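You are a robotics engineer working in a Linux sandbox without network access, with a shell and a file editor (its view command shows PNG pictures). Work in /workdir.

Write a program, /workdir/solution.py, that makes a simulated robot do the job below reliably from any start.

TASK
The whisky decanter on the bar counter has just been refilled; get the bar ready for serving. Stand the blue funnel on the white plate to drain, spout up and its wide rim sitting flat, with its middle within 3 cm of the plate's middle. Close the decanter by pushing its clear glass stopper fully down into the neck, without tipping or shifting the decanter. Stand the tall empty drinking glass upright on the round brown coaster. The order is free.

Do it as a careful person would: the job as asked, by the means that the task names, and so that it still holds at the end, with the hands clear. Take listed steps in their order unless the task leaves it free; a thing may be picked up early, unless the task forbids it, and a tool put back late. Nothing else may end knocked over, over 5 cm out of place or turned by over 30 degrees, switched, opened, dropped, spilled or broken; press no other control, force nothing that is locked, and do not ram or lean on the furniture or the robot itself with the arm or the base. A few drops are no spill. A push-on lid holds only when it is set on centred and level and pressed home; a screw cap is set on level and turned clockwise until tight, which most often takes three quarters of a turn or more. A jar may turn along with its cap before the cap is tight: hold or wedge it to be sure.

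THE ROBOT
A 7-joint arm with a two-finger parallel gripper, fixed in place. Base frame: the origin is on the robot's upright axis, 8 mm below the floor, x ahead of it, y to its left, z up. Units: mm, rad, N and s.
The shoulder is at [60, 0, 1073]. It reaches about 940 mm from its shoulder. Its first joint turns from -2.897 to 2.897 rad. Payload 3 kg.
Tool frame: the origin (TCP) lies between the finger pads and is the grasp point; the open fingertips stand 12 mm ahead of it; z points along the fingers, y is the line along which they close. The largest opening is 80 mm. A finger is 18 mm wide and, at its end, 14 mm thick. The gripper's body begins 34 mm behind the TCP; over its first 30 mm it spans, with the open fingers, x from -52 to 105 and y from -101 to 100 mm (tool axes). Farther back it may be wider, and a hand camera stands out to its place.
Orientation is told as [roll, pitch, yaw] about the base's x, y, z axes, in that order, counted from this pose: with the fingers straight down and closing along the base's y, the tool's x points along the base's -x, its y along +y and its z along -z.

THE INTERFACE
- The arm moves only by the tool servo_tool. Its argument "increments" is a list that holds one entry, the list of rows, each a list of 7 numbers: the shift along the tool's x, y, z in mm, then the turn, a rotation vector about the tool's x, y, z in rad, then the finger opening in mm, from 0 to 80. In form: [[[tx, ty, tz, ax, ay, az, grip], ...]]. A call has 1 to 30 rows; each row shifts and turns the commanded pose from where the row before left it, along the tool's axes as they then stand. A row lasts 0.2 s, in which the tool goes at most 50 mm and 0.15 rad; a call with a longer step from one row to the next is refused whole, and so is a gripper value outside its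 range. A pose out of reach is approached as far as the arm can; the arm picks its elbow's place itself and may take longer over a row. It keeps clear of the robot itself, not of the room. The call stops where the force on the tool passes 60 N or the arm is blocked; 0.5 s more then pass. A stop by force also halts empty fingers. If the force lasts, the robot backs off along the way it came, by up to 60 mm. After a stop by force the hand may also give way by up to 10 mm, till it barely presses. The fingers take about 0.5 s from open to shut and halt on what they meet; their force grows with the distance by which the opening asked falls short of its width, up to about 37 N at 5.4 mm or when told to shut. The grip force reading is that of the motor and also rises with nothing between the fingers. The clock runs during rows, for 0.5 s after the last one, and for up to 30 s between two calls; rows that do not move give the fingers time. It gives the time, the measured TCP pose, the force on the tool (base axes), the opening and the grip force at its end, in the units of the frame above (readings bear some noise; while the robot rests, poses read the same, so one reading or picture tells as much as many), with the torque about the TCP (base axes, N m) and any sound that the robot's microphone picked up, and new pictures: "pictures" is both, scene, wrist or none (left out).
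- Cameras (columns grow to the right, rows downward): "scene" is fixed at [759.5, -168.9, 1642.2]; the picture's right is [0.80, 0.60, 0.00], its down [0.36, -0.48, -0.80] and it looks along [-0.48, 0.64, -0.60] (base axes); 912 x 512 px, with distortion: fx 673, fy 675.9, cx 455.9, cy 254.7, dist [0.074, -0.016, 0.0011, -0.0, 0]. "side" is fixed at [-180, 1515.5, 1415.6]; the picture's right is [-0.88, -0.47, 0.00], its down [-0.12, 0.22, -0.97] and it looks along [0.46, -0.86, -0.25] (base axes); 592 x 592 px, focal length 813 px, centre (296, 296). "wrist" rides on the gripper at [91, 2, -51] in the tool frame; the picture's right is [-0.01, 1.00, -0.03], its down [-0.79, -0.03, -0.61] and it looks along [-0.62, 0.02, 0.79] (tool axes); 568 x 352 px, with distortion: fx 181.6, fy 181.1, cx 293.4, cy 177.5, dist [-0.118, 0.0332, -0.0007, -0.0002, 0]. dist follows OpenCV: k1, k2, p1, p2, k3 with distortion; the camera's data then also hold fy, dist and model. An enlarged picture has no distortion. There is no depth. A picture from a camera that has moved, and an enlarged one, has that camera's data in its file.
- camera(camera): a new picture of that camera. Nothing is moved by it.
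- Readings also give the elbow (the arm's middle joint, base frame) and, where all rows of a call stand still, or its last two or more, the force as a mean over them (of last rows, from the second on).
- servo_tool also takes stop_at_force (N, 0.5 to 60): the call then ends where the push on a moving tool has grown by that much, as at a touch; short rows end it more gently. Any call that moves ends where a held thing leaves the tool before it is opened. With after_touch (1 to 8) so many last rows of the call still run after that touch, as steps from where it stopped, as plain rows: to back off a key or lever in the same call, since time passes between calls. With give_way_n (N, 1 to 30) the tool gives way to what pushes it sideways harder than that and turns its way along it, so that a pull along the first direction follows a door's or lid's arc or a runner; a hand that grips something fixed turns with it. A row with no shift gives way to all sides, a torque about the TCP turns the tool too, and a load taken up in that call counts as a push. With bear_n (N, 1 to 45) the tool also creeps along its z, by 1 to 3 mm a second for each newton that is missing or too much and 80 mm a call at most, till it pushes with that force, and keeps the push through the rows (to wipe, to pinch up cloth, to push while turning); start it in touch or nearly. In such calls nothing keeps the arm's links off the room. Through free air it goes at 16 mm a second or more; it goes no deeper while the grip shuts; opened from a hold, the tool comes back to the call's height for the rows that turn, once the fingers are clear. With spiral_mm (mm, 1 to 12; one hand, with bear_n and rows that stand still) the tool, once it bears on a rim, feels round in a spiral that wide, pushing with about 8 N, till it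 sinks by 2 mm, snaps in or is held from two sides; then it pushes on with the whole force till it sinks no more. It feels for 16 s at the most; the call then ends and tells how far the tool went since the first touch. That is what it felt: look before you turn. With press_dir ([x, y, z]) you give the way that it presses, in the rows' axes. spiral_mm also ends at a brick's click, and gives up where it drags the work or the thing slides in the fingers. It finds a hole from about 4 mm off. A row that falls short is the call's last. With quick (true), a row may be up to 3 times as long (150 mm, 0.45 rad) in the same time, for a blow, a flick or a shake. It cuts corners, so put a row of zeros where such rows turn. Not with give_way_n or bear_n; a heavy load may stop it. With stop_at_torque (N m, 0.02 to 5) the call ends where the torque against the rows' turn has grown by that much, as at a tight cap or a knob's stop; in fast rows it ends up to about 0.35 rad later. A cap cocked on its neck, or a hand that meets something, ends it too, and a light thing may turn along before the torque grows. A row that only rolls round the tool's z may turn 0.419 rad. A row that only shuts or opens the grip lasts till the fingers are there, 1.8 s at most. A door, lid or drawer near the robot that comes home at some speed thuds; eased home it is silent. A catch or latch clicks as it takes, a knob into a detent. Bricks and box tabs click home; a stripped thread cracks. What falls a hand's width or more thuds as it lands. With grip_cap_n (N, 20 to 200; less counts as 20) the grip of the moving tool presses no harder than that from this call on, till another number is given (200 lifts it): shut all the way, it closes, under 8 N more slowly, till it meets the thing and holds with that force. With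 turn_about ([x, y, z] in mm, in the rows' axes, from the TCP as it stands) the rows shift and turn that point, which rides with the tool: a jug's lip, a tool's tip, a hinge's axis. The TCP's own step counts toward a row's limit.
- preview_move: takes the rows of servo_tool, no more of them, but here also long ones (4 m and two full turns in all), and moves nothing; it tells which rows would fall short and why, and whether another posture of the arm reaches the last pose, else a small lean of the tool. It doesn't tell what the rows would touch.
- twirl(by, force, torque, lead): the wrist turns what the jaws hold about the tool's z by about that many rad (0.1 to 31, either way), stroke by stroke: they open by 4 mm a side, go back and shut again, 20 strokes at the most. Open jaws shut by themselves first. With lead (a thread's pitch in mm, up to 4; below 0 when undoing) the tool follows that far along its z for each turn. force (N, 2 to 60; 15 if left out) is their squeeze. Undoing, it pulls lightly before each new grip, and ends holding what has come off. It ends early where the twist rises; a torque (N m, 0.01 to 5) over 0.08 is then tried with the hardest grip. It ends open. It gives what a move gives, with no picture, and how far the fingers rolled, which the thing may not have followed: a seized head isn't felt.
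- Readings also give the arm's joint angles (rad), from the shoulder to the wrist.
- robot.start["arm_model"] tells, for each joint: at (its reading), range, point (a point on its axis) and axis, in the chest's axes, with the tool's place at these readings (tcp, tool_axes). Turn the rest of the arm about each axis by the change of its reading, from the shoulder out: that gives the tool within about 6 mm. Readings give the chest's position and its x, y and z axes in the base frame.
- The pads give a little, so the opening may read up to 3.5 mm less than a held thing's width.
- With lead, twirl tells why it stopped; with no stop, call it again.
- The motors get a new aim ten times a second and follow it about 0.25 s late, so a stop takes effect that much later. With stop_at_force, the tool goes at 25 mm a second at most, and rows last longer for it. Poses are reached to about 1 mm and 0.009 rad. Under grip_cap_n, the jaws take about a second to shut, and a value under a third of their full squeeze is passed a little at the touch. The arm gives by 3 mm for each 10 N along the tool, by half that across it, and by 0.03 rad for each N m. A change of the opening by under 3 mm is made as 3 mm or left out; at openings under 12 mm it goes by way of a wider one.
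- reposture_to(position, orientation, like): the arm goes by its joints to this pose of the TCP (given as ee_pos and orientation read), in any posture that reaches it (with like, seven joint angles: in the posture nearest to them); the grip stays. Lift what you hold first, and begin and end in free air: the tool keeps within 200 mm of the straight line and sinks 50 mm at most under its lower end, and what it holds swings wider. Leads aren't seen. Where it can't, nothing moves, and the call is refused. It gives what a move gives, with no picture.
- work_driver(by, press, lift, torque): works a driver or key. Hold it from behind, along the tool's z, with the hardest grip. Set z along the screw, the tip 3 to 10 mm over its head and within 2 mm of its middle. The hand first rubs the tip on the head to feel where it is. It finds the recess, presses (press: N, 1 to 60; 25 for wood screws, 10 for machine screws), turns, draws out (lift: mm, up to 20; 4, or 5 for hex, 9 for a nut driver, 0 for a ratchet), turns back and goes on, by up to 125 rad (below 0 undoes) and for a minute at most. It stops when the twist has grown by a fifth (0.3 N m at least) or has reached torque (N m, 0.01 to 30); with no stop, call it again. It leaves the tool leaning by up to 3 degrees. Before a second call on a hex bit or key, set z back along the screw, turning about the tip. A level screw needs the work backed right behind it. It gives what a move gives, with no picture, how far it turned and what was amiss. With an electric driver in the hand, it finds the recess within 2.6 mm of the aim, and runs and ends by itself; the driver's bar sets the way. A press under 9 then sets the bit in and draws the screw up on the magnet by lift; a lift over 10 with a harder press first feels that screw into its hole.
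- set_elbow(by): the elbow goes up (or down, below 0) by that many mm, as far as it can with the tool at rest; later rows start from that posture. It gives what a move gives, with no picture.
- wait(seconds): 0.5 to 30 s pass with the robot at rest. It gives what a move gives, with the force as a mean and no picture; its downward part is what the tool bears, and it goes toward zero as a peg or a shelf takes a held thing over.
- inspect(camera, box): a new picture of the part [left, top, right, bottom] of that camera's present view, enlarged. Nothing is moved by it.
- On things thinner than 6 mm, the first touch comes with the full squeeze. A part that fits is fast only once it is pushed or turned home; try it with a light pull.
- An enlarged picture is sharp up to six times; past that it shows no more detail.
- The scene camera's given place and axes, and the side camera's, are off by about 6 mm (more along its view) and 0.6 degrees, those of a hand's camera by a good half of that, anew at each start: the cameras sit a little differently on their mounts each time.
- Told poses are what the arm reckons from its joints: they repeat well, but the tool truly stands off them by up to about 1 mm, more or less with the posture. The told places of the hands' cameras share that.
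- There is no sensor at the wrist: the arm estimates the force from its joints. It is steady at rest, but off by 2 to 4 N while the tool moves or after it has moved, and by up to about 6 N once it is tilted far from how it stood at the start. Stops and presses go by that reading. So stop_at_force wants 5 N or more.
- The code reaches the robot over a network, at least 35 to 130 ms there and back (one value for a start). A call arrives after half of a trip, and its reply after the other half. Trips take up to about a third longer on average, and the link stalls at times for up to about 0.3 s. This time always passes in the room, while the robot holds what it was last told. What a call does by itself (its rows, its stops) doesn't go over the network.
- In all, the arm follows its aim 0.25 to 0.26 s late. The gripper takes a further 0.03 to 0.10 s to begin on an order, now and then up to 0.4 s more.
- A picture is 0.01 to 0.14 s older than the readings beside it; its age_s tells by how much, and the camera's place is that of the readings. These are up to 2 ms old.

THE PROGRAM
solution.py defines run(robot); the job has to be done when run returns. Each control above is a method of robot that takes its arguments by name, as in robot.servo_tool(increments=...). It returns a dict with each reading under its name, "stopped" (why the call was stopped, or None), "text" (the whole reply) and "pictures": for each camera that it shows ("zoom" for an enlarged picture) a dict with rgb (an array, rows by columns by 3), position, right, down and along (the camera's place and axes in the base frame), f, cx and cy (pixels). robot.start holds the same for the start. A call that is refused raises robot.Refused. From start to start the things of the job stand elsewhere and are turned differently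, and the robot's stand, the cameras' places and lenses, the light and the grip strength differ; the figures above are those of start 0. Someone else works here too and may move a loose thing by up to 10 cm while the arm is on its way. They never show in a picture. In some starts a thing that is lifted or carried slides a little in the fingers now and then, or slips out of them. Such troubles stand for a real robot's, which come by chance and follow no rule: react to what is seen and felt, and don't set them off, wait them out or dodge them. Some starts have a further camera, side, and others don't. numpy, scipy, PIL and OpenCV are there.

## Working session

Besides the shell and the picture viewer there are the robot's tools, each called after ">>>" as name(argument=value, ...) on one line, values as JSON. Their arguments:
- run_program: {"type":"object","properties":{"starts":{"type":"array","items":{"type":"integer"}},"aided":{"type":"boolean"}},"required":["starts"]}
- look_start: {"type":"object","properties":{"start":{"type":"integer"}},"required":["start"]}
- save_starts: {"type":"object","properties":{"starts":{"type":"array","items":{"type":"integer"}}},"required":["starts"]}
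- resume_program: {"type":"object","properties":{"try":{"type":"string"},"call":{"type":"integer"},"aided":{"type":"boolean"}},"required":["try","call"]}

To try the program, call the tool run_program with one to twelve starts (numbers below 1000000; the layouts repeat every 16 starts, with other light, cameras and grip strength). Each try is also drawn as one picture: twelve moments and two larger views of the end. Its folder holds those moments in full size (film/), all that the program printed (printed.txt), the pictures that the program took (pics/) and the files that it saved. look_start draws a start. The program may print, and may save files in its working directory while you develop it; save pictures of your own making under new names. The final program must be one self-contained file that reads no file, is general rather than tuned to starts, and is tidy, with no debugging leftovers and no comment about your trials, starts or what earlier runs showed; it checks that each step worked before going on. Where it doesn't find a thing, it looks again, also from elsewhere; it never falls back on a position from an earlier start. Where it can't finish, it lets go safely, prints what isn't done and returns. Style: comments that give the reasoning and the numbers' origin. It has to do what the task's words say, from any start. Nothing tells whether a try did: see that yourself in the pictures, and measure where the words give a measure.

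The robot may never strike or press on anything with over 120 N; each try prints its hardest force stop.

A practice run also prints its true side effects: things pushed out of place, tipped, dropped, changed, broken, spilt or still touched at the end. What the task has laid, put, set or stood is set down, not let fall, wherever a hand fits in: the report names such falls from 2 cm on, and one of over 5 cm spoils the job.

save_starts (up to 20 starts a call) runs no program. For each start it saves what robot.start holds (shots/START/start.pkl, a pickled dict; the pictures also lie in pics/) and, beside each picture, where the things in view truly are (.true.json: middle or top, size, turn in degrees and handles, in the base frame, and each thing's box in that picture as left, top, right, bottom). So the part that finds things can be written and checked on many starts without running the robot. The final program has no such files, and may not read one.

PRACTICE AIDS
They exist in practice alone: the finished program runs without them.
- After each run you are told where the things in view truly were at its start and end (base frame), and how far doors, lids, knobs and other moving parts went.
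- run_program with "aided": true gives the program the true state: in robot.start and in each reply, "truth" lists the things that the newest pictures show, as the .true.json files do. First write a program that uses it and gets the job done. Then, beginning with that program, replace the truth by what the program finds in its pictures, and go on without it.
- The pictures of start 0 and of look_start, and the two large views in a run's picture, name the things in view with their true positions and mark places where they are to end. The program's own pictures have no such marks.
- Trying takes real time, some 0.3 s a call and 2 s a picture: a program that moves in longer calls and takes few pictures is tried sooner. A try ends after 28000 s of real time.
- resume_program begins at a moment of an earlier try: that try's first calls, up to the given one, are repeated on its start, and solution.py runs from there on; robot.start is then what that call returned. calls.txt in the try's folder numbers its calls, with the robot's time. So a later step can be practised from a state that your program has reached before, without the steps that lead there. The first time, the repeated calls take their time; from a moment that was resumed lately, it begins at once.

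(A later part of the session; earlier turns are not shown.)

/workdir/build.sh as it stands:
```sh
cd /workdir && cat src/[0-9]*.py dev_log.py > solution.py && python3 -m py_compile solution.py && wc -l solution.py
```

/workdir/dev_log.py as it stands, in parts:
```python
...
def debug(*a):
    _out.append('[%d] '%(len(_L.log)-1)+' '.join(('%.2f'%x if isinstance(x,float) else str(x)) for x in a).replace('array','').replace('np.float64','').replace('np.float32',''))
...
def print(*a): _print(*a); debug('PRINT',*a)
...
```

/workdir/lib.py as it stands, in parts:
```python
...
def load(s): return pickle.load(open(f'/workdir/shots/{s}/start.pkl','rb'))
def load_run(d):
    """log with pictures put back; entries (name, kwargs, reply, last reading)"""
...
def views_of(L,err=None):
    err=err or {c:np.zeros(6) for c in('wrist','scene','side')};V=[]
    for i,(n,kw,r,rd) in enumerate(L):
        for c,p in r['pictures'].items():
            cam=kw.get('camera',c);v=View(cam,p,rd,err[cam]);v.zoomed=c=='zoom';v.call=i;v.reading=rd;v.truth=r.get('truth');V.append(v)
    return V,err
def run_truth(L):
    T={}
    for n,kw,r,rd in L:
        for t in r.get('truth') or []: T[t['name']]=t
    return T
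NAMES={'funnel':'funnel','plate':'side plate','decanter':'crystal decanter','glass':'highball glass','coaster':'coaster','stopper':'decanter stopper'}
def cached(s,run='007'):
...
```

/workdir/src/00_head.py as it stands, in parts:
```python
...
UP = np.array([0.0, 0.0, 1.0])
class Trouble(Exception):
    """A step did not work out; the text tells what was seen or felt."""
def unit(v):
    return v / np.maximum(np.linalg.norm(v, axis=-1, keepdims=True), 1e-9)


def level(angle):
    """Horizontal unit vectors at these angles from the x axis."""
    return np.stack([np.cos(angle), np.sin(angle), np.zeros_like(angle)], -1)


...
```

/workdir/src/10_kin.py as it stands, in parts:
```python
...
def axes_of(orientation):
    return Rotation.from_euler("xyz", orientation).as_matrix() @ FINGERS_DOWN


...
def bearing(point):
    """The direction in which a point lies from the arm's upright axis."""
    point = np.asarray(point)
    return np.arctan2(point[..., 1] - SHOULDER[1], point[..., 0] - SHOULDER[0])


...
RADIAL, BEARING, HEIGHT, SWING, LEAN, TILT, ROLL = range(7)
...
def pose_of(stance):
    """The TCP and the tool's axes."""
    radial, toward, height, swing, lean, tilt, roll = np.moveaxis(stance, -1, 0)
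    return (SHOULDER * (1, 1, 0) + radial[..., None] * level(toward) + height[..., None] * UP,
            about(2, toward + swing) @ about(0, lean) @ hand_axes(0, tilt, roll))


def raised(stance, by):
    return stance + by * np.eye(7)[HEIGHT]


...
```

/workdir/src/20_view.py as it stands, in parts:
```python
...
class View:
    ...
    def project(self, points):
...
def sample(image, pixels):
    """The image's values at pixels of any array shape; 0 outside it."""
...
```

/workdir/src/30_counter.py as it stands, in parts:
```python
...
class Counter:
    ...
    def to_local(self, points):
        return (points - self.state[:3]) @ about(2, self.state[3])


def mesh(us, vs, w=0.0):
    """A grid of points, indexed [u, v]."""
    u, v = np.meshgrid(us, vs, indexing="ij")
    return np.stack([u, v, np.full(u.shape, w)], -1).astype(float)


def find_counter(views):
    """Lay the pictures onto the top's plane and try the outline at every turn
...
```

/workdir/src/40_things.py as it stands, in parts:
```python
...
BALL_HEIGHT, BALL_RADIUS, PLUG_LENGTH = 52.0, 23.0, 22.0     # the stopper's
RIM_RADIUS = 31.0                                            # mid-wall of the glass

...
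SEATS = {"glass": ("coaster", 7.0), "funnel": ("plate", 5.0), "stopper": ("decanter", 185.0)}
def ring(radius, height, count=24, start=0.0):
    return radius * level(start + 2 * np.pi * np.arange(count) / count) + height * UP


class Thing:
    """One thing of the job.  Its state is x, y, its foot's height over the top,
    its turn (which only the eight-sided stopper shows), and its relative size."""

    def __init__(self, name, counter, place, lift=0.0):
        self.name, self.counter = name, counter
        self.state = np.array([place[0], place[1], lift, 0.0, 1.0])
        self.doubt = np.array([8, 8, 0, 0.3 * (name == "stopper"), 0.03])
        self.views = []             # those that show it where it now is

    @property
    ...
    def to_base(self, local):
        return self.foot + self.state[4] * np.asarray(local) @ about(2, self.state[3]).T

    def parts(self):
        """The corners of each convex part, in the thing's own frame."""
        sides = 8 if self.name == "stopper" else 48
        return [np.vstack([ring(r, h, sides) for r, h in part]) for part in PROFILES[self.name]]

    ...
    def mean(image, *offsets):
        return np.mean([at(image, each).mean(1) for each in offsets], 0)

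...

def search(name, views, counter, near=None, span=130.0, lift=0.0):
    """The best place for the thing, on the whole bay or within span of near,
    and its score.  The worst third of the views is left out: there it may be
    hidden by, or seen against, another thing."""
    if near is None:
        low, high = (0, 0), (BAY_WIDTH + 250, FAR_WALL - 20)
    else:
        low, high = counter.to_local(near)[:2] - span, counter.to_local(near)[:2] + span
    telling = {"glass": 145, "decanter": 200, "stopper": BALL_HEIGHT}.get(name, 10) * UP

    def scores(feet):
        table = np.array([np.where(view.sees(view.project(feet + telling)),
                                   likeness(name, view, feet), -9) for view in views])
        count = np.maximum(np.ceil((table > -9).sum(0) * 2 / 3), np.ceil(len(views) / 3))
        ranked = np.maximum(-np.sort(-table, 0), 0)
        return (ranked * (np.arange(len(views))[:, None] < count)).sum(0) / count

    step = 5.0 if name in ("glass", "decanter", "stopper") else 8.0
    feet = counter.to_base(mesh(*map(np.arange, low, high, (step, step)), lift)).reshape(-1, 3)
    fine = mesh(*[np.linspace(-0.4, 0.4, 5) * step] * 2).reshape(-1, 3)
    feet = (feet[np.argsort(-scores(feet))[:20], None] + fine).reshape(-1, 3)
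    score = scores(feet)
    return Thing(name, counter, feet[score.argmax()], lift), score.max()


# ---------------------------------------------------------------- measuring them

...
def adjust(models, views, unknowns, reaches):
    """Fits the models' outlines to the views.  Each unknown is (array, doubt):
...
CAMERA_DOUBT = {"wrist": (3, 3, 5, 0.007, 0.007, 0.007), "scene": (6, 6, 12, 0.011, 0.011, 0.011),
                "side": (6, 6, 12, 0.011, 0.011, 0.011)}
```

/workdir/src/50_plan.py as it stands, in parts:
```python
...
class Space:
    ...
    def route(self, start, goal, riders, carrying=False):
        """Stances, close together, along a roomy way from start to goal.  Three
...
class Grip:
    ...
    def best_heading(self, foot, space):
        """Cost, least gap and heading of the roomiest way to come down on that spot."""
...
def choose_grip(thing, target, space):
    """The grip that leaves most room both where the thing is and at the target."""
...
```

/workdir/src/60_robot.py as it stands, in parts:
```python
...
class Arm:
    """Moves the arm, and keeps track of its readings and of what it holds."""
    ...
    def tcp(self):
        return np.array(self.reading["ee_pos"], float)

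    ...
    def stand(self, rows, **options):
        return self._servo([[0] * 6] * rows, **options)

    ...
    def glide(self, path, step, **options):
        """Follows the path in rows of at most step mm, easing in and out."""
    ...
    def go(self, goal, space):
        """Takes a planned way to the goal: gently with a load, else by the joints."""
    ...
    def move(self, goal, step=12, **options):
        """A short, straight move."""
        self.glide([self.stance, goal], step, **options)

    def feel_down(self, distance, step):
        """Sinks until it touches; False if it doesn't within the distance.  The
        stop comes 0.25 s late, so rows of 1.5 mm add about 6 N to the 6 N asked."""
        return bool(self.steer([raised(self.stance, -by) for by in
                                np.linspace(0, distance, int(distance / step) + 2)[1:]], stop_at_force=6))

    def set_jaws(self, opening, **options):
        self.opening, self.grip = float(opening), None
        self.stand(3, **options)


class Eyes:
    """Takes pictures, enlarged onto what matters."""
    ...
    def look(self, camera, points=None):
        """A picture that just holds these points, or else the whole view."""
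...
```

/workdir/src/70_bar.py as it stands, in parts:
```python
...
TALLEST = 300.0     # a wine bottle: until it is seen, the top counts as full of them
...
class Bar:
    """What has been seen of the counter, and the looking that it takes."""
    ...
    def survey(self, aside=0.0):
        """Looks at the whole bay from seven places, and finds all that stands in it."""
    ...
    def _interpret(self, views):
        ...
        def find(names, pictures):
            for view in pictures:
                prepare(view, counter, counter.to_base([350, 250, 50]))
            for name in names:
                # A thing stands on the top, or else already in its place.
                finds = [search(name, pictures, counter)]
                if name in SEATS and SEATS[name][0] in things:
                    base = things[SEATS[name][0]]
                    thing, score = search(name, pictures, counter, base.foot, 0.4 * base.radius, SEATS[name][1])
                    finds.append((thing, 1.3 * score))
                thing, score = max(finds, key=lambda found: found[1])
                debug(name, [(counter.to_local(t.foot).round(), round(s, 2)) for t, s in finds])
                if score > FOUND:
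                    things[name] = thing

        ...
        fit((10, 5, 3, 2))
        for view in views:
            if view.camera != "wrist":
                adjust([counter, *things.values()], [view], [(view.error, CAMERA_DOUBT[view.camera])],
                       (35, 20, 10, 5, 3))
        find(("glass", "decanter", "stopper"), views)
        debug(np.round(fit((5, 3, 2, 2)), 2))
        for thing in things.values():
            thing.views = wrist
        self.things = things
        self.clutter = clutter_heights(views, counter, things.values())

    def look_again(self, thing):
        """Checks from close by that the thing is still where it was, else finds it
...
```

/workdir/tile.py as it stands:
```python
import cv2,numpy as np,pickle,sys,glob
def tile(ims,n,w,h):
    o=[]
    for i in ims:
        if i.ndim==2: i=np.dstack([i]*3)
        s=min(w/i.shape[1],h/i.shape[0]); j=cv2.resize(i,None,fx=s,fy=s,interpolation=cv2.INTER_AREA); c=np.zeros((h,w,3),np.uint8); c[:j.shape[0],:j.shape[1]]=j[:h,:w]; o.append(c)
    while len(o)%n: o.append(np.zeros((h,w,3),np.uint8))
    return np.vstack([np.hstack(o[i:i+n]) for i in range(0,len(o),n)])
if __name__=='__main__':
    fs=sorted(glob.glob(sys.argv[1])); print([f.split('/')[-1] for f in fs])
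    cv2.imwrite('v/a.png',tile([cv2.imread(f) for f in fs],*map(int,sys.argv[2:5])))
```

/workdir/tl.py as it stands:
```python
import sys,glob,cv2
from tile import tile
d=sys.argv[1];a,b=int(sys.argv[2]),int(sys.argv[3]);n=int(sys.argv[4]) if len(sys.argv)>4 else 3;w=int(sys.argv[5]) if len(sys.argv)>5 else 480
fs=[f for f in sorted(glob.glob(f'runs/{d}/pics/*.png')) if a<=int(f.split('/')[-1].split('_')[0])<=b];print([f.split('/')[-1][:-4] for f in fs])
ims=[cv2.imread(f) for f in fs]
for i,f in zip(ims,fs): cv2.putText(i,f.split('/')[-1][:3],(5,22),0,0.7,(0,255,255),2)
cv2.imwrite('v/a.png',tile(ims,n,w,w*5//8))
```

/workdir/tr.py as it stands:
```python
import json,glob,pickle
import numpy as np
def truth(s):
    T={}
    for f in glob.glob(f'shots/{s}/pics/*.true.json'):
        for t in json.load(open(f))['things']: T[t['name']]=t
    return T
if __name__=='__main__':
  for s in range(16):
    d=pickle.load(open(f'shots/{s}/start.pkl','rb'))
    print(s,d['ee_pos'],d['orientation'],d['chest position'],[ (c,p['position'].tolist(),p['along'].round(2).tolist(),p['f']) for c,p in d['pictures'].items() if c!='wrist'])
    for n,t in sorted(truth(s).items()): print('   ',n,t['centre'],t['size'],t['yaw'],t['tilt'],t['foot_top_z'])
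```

```bash
cd /workdir && cat > lg.py <<'E'
import sys,pickle,numpy as np
np.set_printoptions(precision=1,suppress=True,linewidth=200)
L=pickle.load(open(f'runs/{sys.argv[1]}/log.pkl','rb'));a,b=int(sys.argv[2]),int(sys.argv[3]);key=sys.argv[4:] 
for i,(n,kw,r) in enumerate(L):
    if a<=i<=b:
        print(i,n[:5],len(kw.get('increments',[[]])[0]),r.get('t'),r.get('ee_pos'),r.get('force'),r.get('finger_gap'),r.get('stopped') or '',r.get('heard') or '',[(t['name'][-7:],t['centre'],t['tilt']) for t in r.get('truth') or [] if any(k in t['name'] for k in key)])
E
python3 lg.py 009_start51 44 67 funnel plate stopper; python3 tl.py 009_start51 44 90
```

```text
44 inspe 0 None None None None   [('funnel', [410.0, 299.0, 976.0], 0), ('e plate', [237.0, 559.0, 923.0], 0), ('stopper', [576.0, 369.0, 951.0], 0)]
45 servo 3 80.2 [400.6, 302.4, 1061.9] [-0.2, 0.1, 2.9] 80.0   [('funnel', [410.0, 299.0, 976.0], 0), ('e plate', [237.0, 559.0, 923.0], 0), ('stopper', [576.0, 369.0, 951.0], 0)]
46 servo 16 84.1 [401.3, 302.2, 1017.8] [-1.0, 0.6, 1.8] 80.0   [('funnel', [410.0, 299.0, 976.0], 0), ('e plate', [237.0, 559.0, 923.0], 0), ('stopper', [576.0, 369.0, 951.0], 0)]
47 servo 3 85.7 [401.3, 302.3, 1017.9] [-1.0, 0.6, 1.8] 20.8   [('funnel', [410.0, 299.0, 976.0], 0), ('e plate', [237.0, 559.0, 923.0], 0), ('stopper', [576.0, 369.0, 951.0], 0)]
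48 servo 3 87.1 [401.3, 302.2, 1018.0] [-1.0, 0.2, 2.1] 16.3   [('funnel', [410.0, 298.0, 976.0], 1), ('e plate', [237.0, 559.0, 923.0], 0), ('stopper', [576.0, 369.0, 951.0], 0)]
49 servo 7 89.2 [400.6, 302.5, 1036.9] [1.1, -0.9, -0.7] 16.3   [('funnel', [410.0, 298.0, 995.0], 0), ('e plate', [237.0, 559.0, 923.0], 0), ('stopper', [576.0, 369.0, 951.0], 0)]
50 servo 15 93.6 [299.1, 401.3, 1071.7] [1.1, 0.8, 1.2] 16.0   [('funnel', [309.0, 402.0, 1030.0], 0), ('e plate', [237.0, 559.0, 923.0], 0), ('stopper', [576.0, 369.0, 951.0], 0)]
51 servo 15 97.4 [237.9, 559.0, 1048.7] [-0.9, -0.5, 2.3] 16.0   [('funnel', [247.0, 564.0, 1007.0], 0), ('e plate', [237.0, 559.0, 923.0], 0), ('stopper', [576.0, 369.0, 951.0], 0)]
52 inspe 0 None None None None   [('funnel', [247.0, 564.0, 1007.0], 0), ('e plate', [237.0, 559.0, 923.0], 0), ('stopper', [576.0, 369.0, 951.0], 0)]
53 servo 2 98.6 [238.5, 558.4, 1042.3] [-0.6, 1.4, 0.7] 16.0   [('funnel', [247.0, 564.0, 1000.0], 0), ('e plate', [237.0, 559.0, 923.0], 0), ('stopper', [576.0, 369.0, 951.0], 0)]
54 servo 19 102.2 [238.5, 559.9, 1026.2] [-1.1, 1.5, 1.9] 16.0 stopped in row 15: the force on the tool changed by as much as was asked; the commanded pose now lies on the row's line, as far along as the tool got  [('funnel', [248.0, 566.0, 985.0], 3), ('e plate', [241.0, 561.0, 923.0], 0), ('stopper', [576.0, 369.0, 951.0], 0)]
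55 servo 3 103.6 [238.5, 559.9, 1026.2] [-0.9, 1.7, 0.6] 24.0   [('funnel', [246.0, 568.0, 985.0], 2), ('e plate', [241.0, 561.0, 923.0], 0), ('stopper', [576.0, 369.0, 951.0], 0)]
56 servo 3 105.2 [238.4, 559.9, 1026.0] [0.0, 1.3, 1.6] 80.0   [('funnel', [246.0, 568.0, 985.0], 2), ('e plate', [241.0, 561.0, 923.0], 0), ('stopper', [576.0, 369.0, 951.0], 0)]
57 servo 9 107.7 [239.0, 559.8, 1082.3] [1.0, -0.2, 2.7] 80.0   [('funnel', [246.0, 568.0, 985.0], 2), ('e plate', [241.0, 561.0, 923.0], 0), ('stopper', [576.0, 369.0, 951.0], 0)]
58 repos 0 110.8 [262.0, 481.9, 1095.3] [-1.0, 1.0, 4.2] 80.0   [('funnel', [246.0, 568.0, 985.0], 2), ('e plate', [241.0, 561.0, 923.0], 0), ('stopper', [576.0, 369.0, 951.0], 0)]
59 repos 0 114.5 [526.2, 342.8, 1025.0] [0.7, 2.1, 1.6] 80.0   [('funnel', [246.0, 568.0, 985.0], 2), ('e plate', [241.0, 561.0, 923.0], 0), ('stopper', [576.0, 369.0, 951.0], 0)]
60 repos 0 116.1 [577.8, 367.8, 1025.7] [1.9, -0.2, 1.8] 80.0   [('funnel', [246.0, 568.0, 985.0], 2), ('e plate', [241.0, 561.0, 923.0], 0), ('stopper', [576.0, 369.0, 951.0], 0)]
61 inspe 0 None None None None   [('funnel', [246.0, 568.0, 985.0], 2), ('e plate', [241.0, 561.0, 923.0], 0), ('stopper', [576.0, 369.0, 951.0], 0)]
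62 servo 3 117.5 [577.5, 368.0, 1012.2] [-0.9, 1.6, 2.6] 80.0   [('funnel', [246.0, 568.0, 985.0], 2), ('e plate', [241.0, 561.0, 923.0], 0), ('stopper', [576.0, 369.0, 951.0], 0)]
63 servo 15 121.2 [577.4, 367.9, 968.4] [1.5, 0.3, 3.8] 80.0   [('funnel', [246.0, 568.0, 985.0], 2), ('e plate', [241.0, 561.0, 923.0], 0), ('stopper', [576.0, 369.0, 951.0], 0)]
64 servo 3 122.6 [577.4, 367.9, 968.4] [1.4, 0.2, 3.8] 52.8   [('funnel', [246.0, 568.0, 985.0], 2), ('e plate', [241.0, 561.0, 923.0], 0), ('stopper', [576.0, 369.0, 951.0], 0)]
65 servo 3 124.2 [577.3, 368.1, 968.5] [2.0, 0.6, 3.8] 47.4   [('funnel', [246.0, 568.0, 985.0], 2), ('e plate', [241.0, 561.0, 923.0], 0), ('stopper', [577.0, 368.0, 951.0], 0)]
66 servo 7 126.3 [577.2, 367.9, 988.5] [0.1, 0.3, -1.2] 47.4   [('funnel', [246.0, 568.0, 985.0], 2), ('e plate', [241.0, 561.0, 923.0], 0), ('stopper', [577.0, 368.0, 971.0], 0)]
67 servo 19 129.2 [487.6, 353.0, 1003.7] [-0.3, -1.6, 0.8] 0.0 stopped in row 8: the held thing left the tool; the commanded pose is now the measured one  [('funnel', [246.0, 568.0, 985.0], 2), ('e plate', [241.0, 561.0, 923.0], 0), ('stopper', [535.0, 363.0, 951.0], 0)]
['054_zoom', '065_zoom', '076_zoom']
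```

View /workdir/v/a.png

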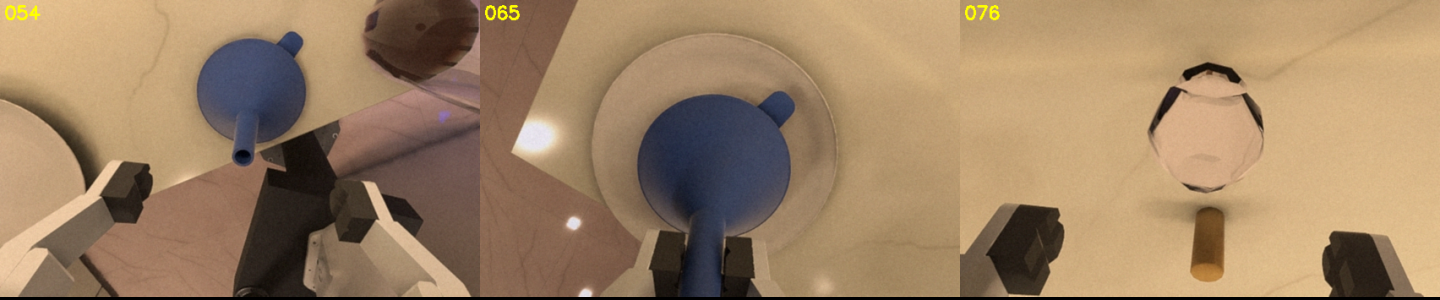

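View /workdir/runs/009_start51/film.png

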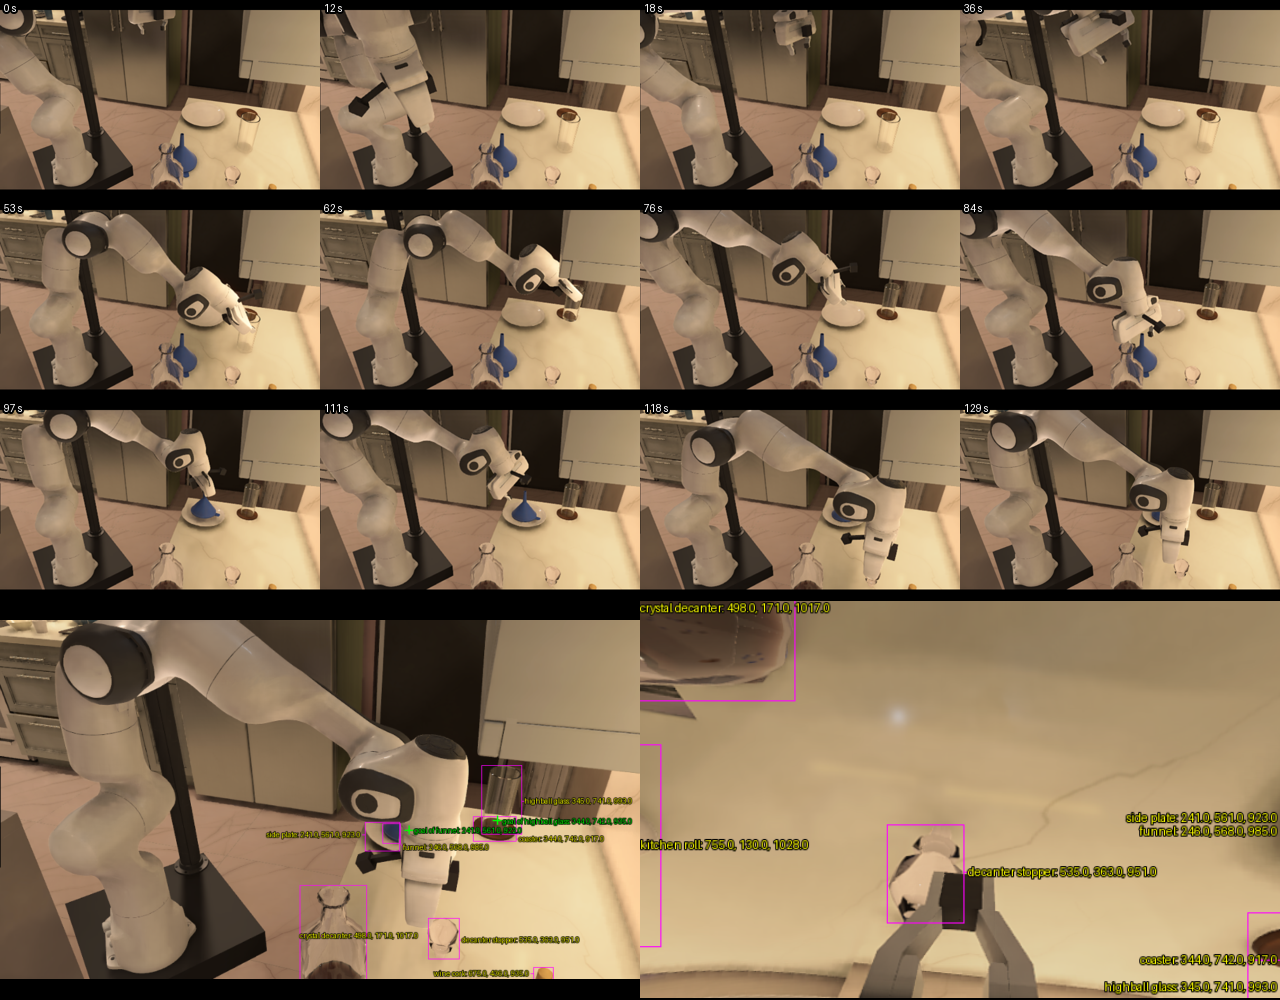

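```bash
cd /workdir && python3 - <<'E'
p='/workdir/src/40_things.py';s=open(p).read()
s=s.replace('''def search(name, views, counter, near=None, span=130.0, lift=0.0):
    """The best place for the thing, on the whole bay or within span of near,
    and its score.  The worst third of the views is left out: there it may be
    hidden by, or seen against, another thing."""''','''def search(name, views, counter, near=None, span=130.0, lift=0.0, others=()):
    """The best place for the thing that none of the others takes up, on the whole
    bay or within span of near, and its score.  The worst third of the views is
    left out: there it may be hidden by, or seen against, another thing."""''')
s=s.replace('''    fine = mesh(''','''    for other in others:
        if other.height > 30 and other.state[2] < 30:
            feet = feet[np.linalg.norm((feet - other.foot)[:, :2], axis=1) > other.radius + 10]
    fine = mesh(''')
s=s.replace('''# ---------------------------------------------------------------- measuring them''','''def tab_direction(funnel, views):
    """The direction in which blue shows just outside the funnel's rim."""
    count = 72
    blue = [sample(view.blue, view.project(funnel.foot + ring(funnel.radius + TAB / 2, 3, count)))
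            for view in views]
    # The cone hides a different part of that ring in each view; the tab is blue in all.
    agreed = np.median(blue, 0) + 0.3 * np.mean(blue, 0) + np.percentile(blue, 25, 0)
    return 2 * np.pi * ndimage.gaussian_filter1d(agreed, 1.5, mode="wrap").argmax() / count


# ---------------------------------------------------------------- measuring them''')
s=s.replace('''RIM_RADIUS = 31.0 ''','''TAB = 20.0                                                   # beyond the funnel's rim
RIM_RADIUS = 31.0 ''')
s=s.replace("its turn (which only the eight-sided stopper shows)","its turn (to a corner of the stopper, to the funnel's tab)")
open(p,'w').write(s)
p='/workdir/src/70_bar.py';s=open(p).read()
s=s.replace("finds = [search(name, pictures, counter)]","finds = [search(name, pictures, counter, others=things.values())]")
s=s.replace('''            thing.views = wrist
''','''            thing.views = wrist
            if thing.name == "funnel":
                thing.state[3] = tab_direction(thing, wrist)
                debug("tab", np.degrees(thing.state[3]))
''')
s=s.replace('''debug(name, [(counter.to_local(t.foot).round(), round(s, 2)) for t, s in finds])''','''debug(name, counter.to_local(thing.foot).round(), *[float(s) for t, s in finds])''')
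open(p,'w').write(s)
E
cat > src/80_jobs.py <<'E'
# ---------------------------------------------------------------- the job

def seat_of(name, bar):
    """The middle of the place on which the thing's foot is to end."""
    base, height = SEATS[name]
    return bar.things[base].foot + height * bar.things[base].state[4] * UP


def pick_up(name, arm, bar):
    thing = bar.things[name]
    for _ in range(4):
        space = bar.space(thing)
        grip = choose_grip(thing, seat_of(name, bar), space)
        _, gap, heading = grip.best_heading(thing.foot, space)
        debug("grip", name, grip.tilt, grip.roll, gap, heading - bearing(thing.foot))
        if gap < -15:       # the clutter's map errs on the large side by about so much
            raise Trouble(f"there is no room for the hand at the {name}")
        arm.go(raised(grip.stance(thing.foot, heading), grip.hover), bar.space())
        if bar.look_again(thing) < 10:
            break
    else:
        raise Trouble(f"the {name} does not stay put")
    stance = grip.stance(thing.foot, heading)
    arm.move(raised(stance, grip.hover - 12))
    arm.move(stance, 5, stop_at_force=8)
    arm.set_jaws(grip.width + 7)
    arm.set_jaws(0)
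    debug("gap", arm.gap, arm.force)
    if abs(arm.gap - grip.width) > 7:
        raise Trouble(f"the fingers shut to {arm.gap:.0f} mm, not on the {name}")
    grip.origin, grip.spin = stance, thing.state[3] - heading
    arm.grip = grip
    # No higher than that it would be clear of the fingers if it fell.
    arm.move(raised(stance, grip.hover - 19), 6)


def bring_over(name, above, arm, bar):
    """Carries the thing to so far above its seat.  Gives the stance that seats it."""
    grip, base = arm.grip, bar.things[SEATS[name][0]]

    def seated(heading):
        # The plate's flat well is only just wide enough for the funnel's rim and tab together.
        aside = (name == "funnel") * TAB / 2 * level(grip.spin + heading)
        return grip.stance(seat_of(name, bar) - aside, heading)

    for _ in range(4):
        space = bar.space(grip.thing)
        _, gap, heading = grip.best_heading(seat_of(name, bar), space)
        debug("place", name, gap, heading - bearing(base.foot))
        if gap < -15:
            raise Trouble(f"there is no room for the hand at the {base.name}")
        path = space.route(arm.stance, raised(seated(heading), above), arm.riders, carrying=True)
        # The glass would hide the coaster, so it halts short for the look.
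        way_left = np.linalg.norm(pose_of(path)[0] - pose_of(path[-1])[0], axis=1)
        halt = np.argmax(way_left <= (85 if name == "glass" else 0.1))
        arm.glide(path[:halt + 1], 14)
        if bar.look_again(base) < 10:
            arm.glide([*path[halt:], raised(seated(heading), above - 8)], 14)
            return seated(heading)
    raise Trouble(f"the {base.name} does not stay put")


def let_go(arm):
    """Opens the fingers, first only just, and lifts them clear."""
    hover = arm.grip.hover
    arm.set_jaws(min(arm.gap + 8, 80))
    arm.set_jaws(80)
    arm.move(raised(arm.stance, hover))


def stand_on_seat(name, arm, bar):
    pick_up(name, arm, bar)
    seated = bring_over(name, 32, arm, bar)
    before = arm.force
    touched = arm.feel_down(29, 1.5)
    debug("touch", touched, arm.stance[HEIGHT] - seated[HEIGHT], arm.force - before, arm.gap)
    if not touched:
        raise Trouble(f"the {name} met nothing to stand on")
    let_go(arm)


def close_decanter(name, arm, bar):
    pick_up(name, arm, bar)
    seated = bring_over(name, PLUG_LENGTH + 20, arm, bar)
    before = arm.force
    touched = arm.feel_down(PLUG_LENGTH + 19, 1.5)
    debug("touch", touched, arm.tcp - pose_of(seated)[0], arm.force - before, arm.gap)
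    if not touched or arm.stance[HEIGHT] > seated[HEIGHT] + 14:
        raise Trouble("the stopper did not enter the neck")
    way = unit(-UP @ arm.axes * (0.5, 0.5, 1)).tolist()
    for force in (20, 45, 3):
        arm.stand(10, bear_n=force, press_dir=way)
        debug("press", force, arm.tcp - pose_of(seated)[0], arm.force - before, arm.gap, arm.reading.get("heard"))
    let_go(arm)


JOBS = {"glass": stand_on_seat, "funnel": stand_on_seat, "stopper": close_decanter}


def make_safe(arm, bar):
    """Frees the hand after trouble; a load goes back to where it came from."""
    for _ in range(2):
        try:
            if arm.grip:
                arm.move(raised(arm.stance, 25), 6)
                arm.go(raised(arm.grip.origin, 30), bar.space(arm.grip.thing))
                arm.feel_down(40, 1.5)
                return let_go(arm)
            if 3 < arm.gap < 75:        # empty fingers open only once they are clear
                arm.set_jaws(80)
            if arm.tcp[2] < bar.counter.height + TALLEST:
                arm.move(raised(arm.stance, 30))
            return arm.set_jaws(80)
        except Trouble as trouble:
            print(f"While freeing the hand: {trouble}.")


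def in_place(name, bar):
    return (name in bar.things and SEATS[name][0] in bar.things
            and np.linalg.norm(bar.things[name].foot - seat_of(name, bar)) < 17)


def run(robot):
    arm = Arm(robot)
    bar = Bar(arm, Eyes(robot, arm))
    tries = dict.fromkeys(JOBS, 0)
    for aside in (0, 30, -30) * 4:
        try:
            bar.survey(aside)
            undone = [name for name in JOBS if not in_place(name, bar)]
            todo = sorted((name for name in undone if tries[name] < 4), key=lambda name: tries[name] // 2)
            if not todo:
                break
            for name in todo:
                tries[name] += 1
                if name in bar.things and SEATS[name][0] in bar.things:
                    JOBS[name](name, arm, bar)
        except Trouble as trouble:
            print(f"Looking again, because {trouble}.")
            make_safe(arm, bar)
    print("Not done:", undone)
E
cat > rep.py <<'E'
"""compact report of runs: python3 rep.py 010 [-v]"""
import sys,glob,pickle,re,numpy as np
for d in sorted(glob.glob(f'runs/{sys.argv[1]}*'),key=lambda d:(d[5:8],int(d.split('start')[1]))):
    try: L=pickle.load(open(d+'/log.pkl','rb'));D=open(d+'/debug.txt').read().splitlines()
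    except Exception: print(d,'no log');continue
    T={};T0={}
    for n,kw,r in L:
        for t in r.get('truth') or []:
            if 'centre' in t: T[t['name']]=t;T0.setdefault(t['name'],t)
    s=d[5:]
    if 'decanter stopper' in T:
        for a,b in(('highball glass','coaster'),('funnel','side plate'),('decanter stopper','crystal decanter')):
            e=np.subtract(T[a]['centre'],T[b]['centre']);s+=f" | {a[-7:]} {np.hypot(*e[:2]):.0f} z{e[2]:.0f} t{T[a]['tilt']}"
        s+=' moved '+str([(n[-8:],int(m)) for n in T if n not in('highball glass','funnel','decanter stopper') and (m:=np.linalg.norm(np.subtract(T[n]['centre'],T0[n]['centre'])))>1.5])
    print(s)
    keep=[l for l in D if (re.search(sys.argv[2],l) if len(sys.argv)>2 else re.search('PRINT|wide|REFUSED',l)) and 'force on the tool changed b | heard: None' not in l]
    print('    '+'; '.join(re.sub(r'\s+',' ',l) for l in keep))
E
sh build.sh
```

```text
1382 solution.py
```

>>> run_program(starts=[57,54,60,61], aided=true)

```text
start 57: the program ran to its end; ended at 269 s after 147 calls; force stops 0; side effects: none; picture: runs/010_start57/film.png
truly, at the start (base frame, mm): funnel middle [501.0, 88.0, 971.0], turned -162.0 degrees; side plate middle [457.0, 367.0, 919.0], turned 137.0 degrees; crystal decanter middle [635.0, -28.0, 1012.0], turned -170.0 degrees; highball glass middle [698.0, 228.0, 981.0], turned -176.0 degrees; coaster middle [657.0, 557.0, 912.0], turned 17.0 degrees; whisky tumbler middle [788.0, 181.0, 1446.0], turned -49.0 degrees
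truly, at the end (base frame, mm): funnel middle [457.0, 368.0, 977.0], turned -128.0 degrees; side plate middle [457.0, 367.0, 919.0], turned 137.0 degrees; crystal decanter middle [636.0, -28.0, 1012.0], turned -170.0 degrees; highball glass middle [656.0, 558.0, 988.0], turned -140.0 degrees; coaster middle [657.0, 557.0, 912.0], turned 17.0 degrees; decanter stopper middle [636.0, -28.0, 1132.0], turned 83.0 degrees; whisky tumbler middle [788.0, 181.0, 1446.0], turned -49.0 degrees
truly, parts that move: left bar cabinet drawer slides from 0 (shut) to 408 (open) mm: 0 at the start, 0 to 0 on the way, 0 at the end; middle bar cabinet drawer slides from 0 (shut) to 334 (open) mm: 0 at the start, 0 to 0 on the way, 0 at the end
Looking again, because the glass slipped out of the fingers.
Not done: []

start 54: the program ran to its end; ended at 204 s after 109 calls; force stops 0; side effects: none; picture: runs/010_start54/film.png
truly, at the start (base frame, mm): funnel middle [328.0, 432.0, 984.0], turned -141.0 degrees; side plate middle [179.0, 664.0, 932.0], turned 85.0 degrees; crystal decanter middle [430.0, 268.0, 1026.0], turned -130.0 degrees; highball glass middle [417.0, 555.0, 995.0], turned -64.0 degrees; coaster middle [346.0, 884.0, 925.0], turned -28.0 degrees; whisky tumbler middle [347.0, 734.0, 1459.0], turned -36.0 degrees
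truly, at the end (base frame, mm): funnel middle [179.0, 665.0, 991.0], turned -123.0 degrees; side plate middle [179.0, 664.0, 932.0], turned 85.0 degrees; crystal decanter middle [430.0, 268.0, 1026.0], turned -131.0 degrees; highball glass middle [345.0, 883.0, 1002.0], turned -67.0 degrees; coaster middle [345.0, 884.0, 925.0], turned -28.0 degrees; decanter stopper middle [430.0, 268.0, 1145.0], turned -36.0 degrees; whisky tumbler middle [509.0, 568.0, 1459.0], turned -43.0 degrees
truly, parts that move: left bar cabinet drawer slides from 0 (shut) to 408 (open) mm: 0 at the start, 0 to 0 on the way, 0 at the end
Not done: []

start 60: the program ran to its end; ended at 196 s after 100 calls; force stops 0; side effects: none; picture: runs/010_start60/film.png
truly, at the start (base frame, mm): funnel middle [514.0, 135.0, 985.0], turned 114.0 degrees; side plate middle [587.0, 384.0, 933.0], turned -146.0 degrees; crystal decanter middle [533.0, -53.0, 1027.0], turned 65.0 degrees; highball glass middle [740.0, 183.0, 996.0], turned 86.0 degrees; coaster middle [864.0, 290.0, 926.0], turned -170.0 degrees
truly, at the end (base frame, mm): funnel middle [588.0, 386.0, 992.0], turned 144.0 degrees; side plate middle [587.0, 384.0, 933.0], turned -146.0 degrees; crystal decanter middle [533.0, -53.0, 1027.0], turned 65.0 degrees; highball glass middle [864.0, 290.0, 1003.0], turned 91.0 degrees; coaster middle [864.0, 290.0, 926.0], turned -170.0 degrees; decanter stopper middle [533.0, -53.0, 1146.0], turned -55.0 degrees
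truly, parts that move: left bar cabinet drawer slides from 0 (shut) to 408 (open) mm: 0 at the start, 0 to 0 on the way, 0 at the end
Not done: []

start 61: the program ran to its end; ended at 454 s after 238 calls; force stops 0; side effects: decanter/cap tipped; picture: runs/010_start61/film.png
truly, at the start (base frame, mm): funnel middle [245.0, 435.0, 987.0], turned -48.0 degrees; side plate middle [116.0, 594.0, 934.0], turned 38.0 degrees; crystal decanter middle [384.0, 334.0, 1028.0], turned 144.0 degrees; highball glass middle [441.0, 589.0, 997.0], turned -38.0 degrees; coaster middle [173.0, 801.0, 928.0], turned 123.0 degrees; whisky tumbler middle [581.0, 480.0, 1461.0], turned -40.0 degrees
truly, at the end (base frame, mm): funnel middle [116.0, 595.0, 993.0], turned -13.0 degrees; side plate middle [116.0, 594.0, 934.0], turned 38.0 degrees; crystal decanter middle [387.0, 330.0, 1028.0], turned 144.0 degrees; highball glass middle [175.0, 800.0, 1004.0], turned -63.0 degrees; coaster middle [173.0, 801.0, 928.0], turned 123.0 degrees
truly, parts that move: left bar cabinet drawer slides from 0 (shut) to 408 (open) mm: 0 at the start, 0 to 0 on the way, 0 at the end; middle bar cabinet drawer slides from 0 (shut) to 334 (open) mm: 64.7 at the start, 64.7 to 64.7 on the way, 64.7 at the end
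Looking again, because the stopper did not enter the neck.
Looking again, because the stopper did not enter the neck.
Not done: ['stopper']
```

```bash
cd /workdir && python3 rep.py 010 'PRINT|wide|REF|close|touch|press|grip|place|stopper|tab|!'
```

```text
010_start54 | l glass 1 z77 t0 | funnel 1 z59 t0 | stopper 0 z119 t0 moved [(' tumbler', 231)]
    [25] stopper [519. 246. 0.] 0.59 0.18; [25] tab 220.00; [25] grip glass 0.95 -3.14 32.03 0.08; [28] close glass 1.00 [-0.7 1.2 0. ]; [33] place glass 34.12 -0.24; [38] close coaster 0.39 [-0.6 0.9 0. ]; [41] wide coaster 0.82 [ 5.3 -0.1 0. ]; [42] close coaster 0.41 [-0.2 0.8 0. ]; [44] touch True 0.41 [0.6 0.4 2.4] 64.90; [47] grip funnel 0.50 -3.14 47.02 0.00; [52] close funnel 0.96 [-0.2 -0.4 0. ]; [57] place funnel 53.43 -0.08; [60] close plate 0.55 [0. 0.2 0. ]; [62] touch True 1.52 [ 0.2 -0.5 2.3] 16.10; [65] grip stopper 0.05 0 29.92 -0.32; [69] close stopper 0.66 [-0.6 -0.3 0. ]; [74] place stopper 29.29 0.08; [79] close decanter 0.81 [ 0.3 -0.8 0. ]; [81] touch True [-0.3 -0.5 2.6] [-0.9 0.1 2.6] 47.30; [82] ! None | heard: snap; [82] press 20 [-0.1 0. 1.2] [-3. -1.7 21.5] 47.30 snap; [83] press 45 [-0.1 0. 1.1] [-5.3 -3.4 44.2] 47.30 None; [84] press 3 [0.3 0. 1.2] [-1. 0.4 2. ] 47.30 None; [109] stopper [596. 81. 185.] 0.15 0.56; [109] tab 240.00; [109] PRINT Not done: []
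010_start57 | l glass 1 z76 t0 | funnel 1 z58 t0 | stopper 0 z120 t0 moved []
    [30] stopper [519. 244. 0.] 0.59 0.18; [30] tab 200.00; [30] grip glass 0.95 -3.14 51.07 -0.08; [33] close glass 0.94 [ 0.3 -0.1 0. ]; [38] place glass 26.55 0.00; [39] ! stopped in row 7: the held thing left the tool; th | heard: None; [39] PRINT Looking again, because the glass slipped out of the fingers.; [63] stopper [520. 245. 0.] 0.56 0.17; [63] tab 200.00; [63] grip glass 0.95 -3.14 52.20 0.00; [66] close glass 0.97 [0.8 0.1 0. ]; [71] place glass 25.71 -0.08; [74] close coaster 0.53 [-0.4 0.5 0. ]; [76] touch True -0.04 [1.6 1.4 1.9] 62.40; [79] grip funnel 0.40 -3.14 58.58 -0.08; [83] close funnel 0.93 [-1.2 0.3 0. ]; [88] place funnel 49.58 -0.08; [92] close plate 0.67 [-1.6 -0.6 0. ]; [94] touch True 3.47 [ 0.2 -0.9 0.7] 15.80; [97] grip stopper 0.40 0 13.61 -1.28; [100] close stopper 0.69 [-0.4 -1.1 0. ]; [105] place stopper 28.94 1.20; [114] close decanter 0.84 [-0. 0.6 0. ]; [117] touch True [-0.3 -0.5 1.8] [0.6 0.6 0.9] 47.50; [118] press 20 [-0. 0. 1.6] [-0.4 -0.3 17.5] 47.50 None; [119] ! None | heard: snap; [119] press 45 [-0.5 0.1 0.6] [-8.5 -3.3 42.5] 47.50 snap; [120] press 3 [-0.3 -1.1 0.7] [-0.6 1. 0.4] 47.50 None; [147] stopper [506. 95. 185.] 0.13 0.48; [147] tab 230.00; [147] PRINT Not done: []
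010_start60 | l glass 0 z77 t0 | funnel 2 z59 t0 | stopper 0 z119 t0 moved []
    [25] stopper [520. 245. 0.] 0.56 0.13; [25] tab 115.00; [25] grip glass 0.80 -3.14 28.43 0.00; [28] close glass 0.97 [ 0.6 -0.6 0. ]; [33] place glass 29.40 0.00; [35] close coaster 0.56 [ 0.8 -0.3 0. ]; [37] touch True -0.04 [ 1.2 -0.6 0.6] 62.20; [40] grip funnel 0.40 -3.14 47.87 -0.32; [43] close funnel 0.96 [ 0.3 -0.1 0. ]; [48] place funnel 53.64 -0.16; [52] close plate 0.72 [-1.5 -0.1 0. ]; [54] touch True 1.10 [-1.4 -2.4 1.8] 16.30; [57] grip stopper 0.05 0 21.76 -0.48; [61] close stopper 0.69 [-1.6 -0.4 0. ]; [66] place stopper 28.07 0.24; [72] close decanter 0.81 [-0.7 -0.1 0. ]; [74] touch True [-0.4 -0.4 2.1] [ 0.6 -0.4 1.3] 47.00; [75] press 20 [ 0.4 -0.5 2.1] [-0.6 -0.4 20.3] 47.00 None; [76] ! None | heard: snap; [76] press 45 [ 0.7 -0.1 -0.1] [-1.8 0.3 46.3] 47.40 snap; [77] press 3 [-0.2 -0.2 -0. ] [ 1.7 -1.3 3.8] 47.00 None; [100] stopper [567. 96. 185.] 0.15 0.50; [100] tab 145.00; [100] PRINT Not done: []
010_start61 | l glass 2 z76 t0 | funnel 1 z59 t0 | stopper 177 z-82 t78 moved [('decanter', 5), (' tumbler', 232), ('ail fork', 48)]
    [26] stopper [519. 245. 0.] 0.57 0.16; [26] tab 310.00; [26] grip glass 0.70 -3.14 29.37 0.00; [30] close glass 1.00 [0. 0.8 0. ]; [35] place glass 54.62 -0.80; [41] close coaster 0.70 [0.4 0.8 0. ]; [43] touch True 0.22 [1.5 1. 2.3] 63.80; [46] grip funnel 0.30 -3.14 49.06 -0.40; [50] close funnel 1.00 [-0.1 0.7 0. ]; [55] place funnel 75.70 -0.08; [58] close plate 0.75 [-0.7 0.5 0. ]; [60] touch True 1.12 [ 0.7 -0.8 2.4] 16.20; [63] grip stopper -0.20 0 33.64 0.80; [68] close stopper 0.38 [ 1. -4.1 0. ]; [71] wide stopper 0.56 [-1. -2. 0.]; [72] close stopper 0.41 [-1.4 -4.5 0. ]; [77] place stopper 14.41 -1.60; [83] close decanter 0.72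 [-1.3 0.7 0. ]; [85] touch True [ 0.3 0. 18.6] [-0.5 -0.5 1.5] 46.80; [85] PRINT Looking again, because the stopper did not enter the neck.; [116] stopper [519. 245. 0.] 0.59 0.13; [116] tab 345.00; [116] grip stopper -0.20 0 34.23 0.88; [120] close stopper 0.42 [ 1. -4.1 0. ]; [123] wide stopper 0.61 [-4.3 1.7 0. ]; [124] close stopper 0.45 [ 0.9 -4.1 0. ]; [129] place stopper 14.34 -1.60; [135] close decanter 0.69 [-0.8 0.5 0. ]; [137] touch True [ 0. 0.3 22.6] [0.3 2.3 0.7] 46.40; [137] PRINT Looking again, because the stopper did not enter the neck.; [170] stopper [519. 246. 0.] 0.61 0.14; [170] tab 345.00; [170] grip stopper -0.20 0 34.42 -0.80; [174] close stopper 0.59 [-4.7 -1. 0. ]; [177] wide stopper 0.64 [-2. 0. 0.]; [178] close stopper 0.59 [-4.7 -1. 0. ]; [183] place stopper 14.61 -1.60; [188] close decanter 0.69 [ 0. -0. 0.]; [190] touch True [-0.2 0.1 9.8] [-0.4 1.1 1.7] 47.00; [191] press 20 [-0.4 0.3 9.7] [-3.4 0.3 19.7] 47.00 None; [192] press 45 [-0.9 1. 9.4] [-4.7 0.8 44.4] 47.00 None; [193] press 3 [0.2 0.1 9.6] [-0.9 2.4 1.4] 47.00 None; [194] ! None | heard: thud; [217] stopper [401. 46. 0.] 0.24 0.16; [217] tab 345.00; [238] stopper [404. 48. 0.] 0.22 0.12; [238] tab 345.00; [238] PRINT Not done: ['stopper']
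```

```bash
cd /workdir && cat > t13.py <<'E'
from lib import *
import re
ims=[]
for d,calls in(('010_start61',(68,83,135,174,188)),('010_start57',(100,114)),('010_start54',(69,79)),('010_start60',(61,72))):
    L=load_run('runs/'+d);V,err=views_of(L);T0=run_truth(L[:35])
    W=[v for v in V if v.zoomed and v.camera=='wrist'][:7]
    C,_=find_counter([v for v in V if not v.zoomed and v.camera!='side'][:4]);adjust([C],W,[(C.state,(20,20,15,0.05))],(30,15,6))
    T0=run_truth(L[:W[-1].call+1]);th={n:Thing(n,C,T0[NAMES[n]]['centre']) for n in('glass','coaster','plate','decanter')}
    adjust([C,*th.values()],W,[(C.state,(10,10,10,0.03)),(W[0].error,CAMERA_DOUBT['wrist'])]+[(t.state,t.doubt) for t in th.values()],(10,5,3,2,2))
    for v in V:
        if v.call in calls:
            t=run_truth(L[:v.call+1])['decanter stopper'];s=Thing('stopper',C,t['centre'],t['centre'][2]-38-C.height);s.state[3]=np.radians(t['yaw']);print(d,v.call,t['tilt'],(np.array(t['centre'])+14*UP-v.reading['ee_pos'])@axes_of(v.reading['orientation']))
            im=v.rgb[...,::-1].copy()
            for p in s.parts():
                for a in v.project(s.to_base(p)): cv2.circle(im,a.round().astype(int),1,(0,255,0),-1)
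            ims.append(im)
cv2.imwrite('v/a.png',tile(ims,3,568,352))
E
python3 t13.py
```

```text
010_start61 68 0 [-11.68   0.36  60.28]
010_start61 83 0 [-7.15  0.45 12.53]
010_start61 135 0 [-8.07  0.03 16.3 ]
010_start61 174 0 [-10.17  -0.79  60.17]
010_start61 188 0 [-4.06 -0.08  3.67]
010_start57 100 0 [22.4   0.02 53.39]
010_start57 114 0 [0.15 0.76 3.41]
010_start54 69 0 [ 3.08 -0.59 59.32]
010_start54 79 0 [ 0.22 -0.13  4.5 ]
010_start60 61 0 [ 3.76 -0.8  59.58]
010_start60 72 0 [-0.77  0.36  4.14]
```

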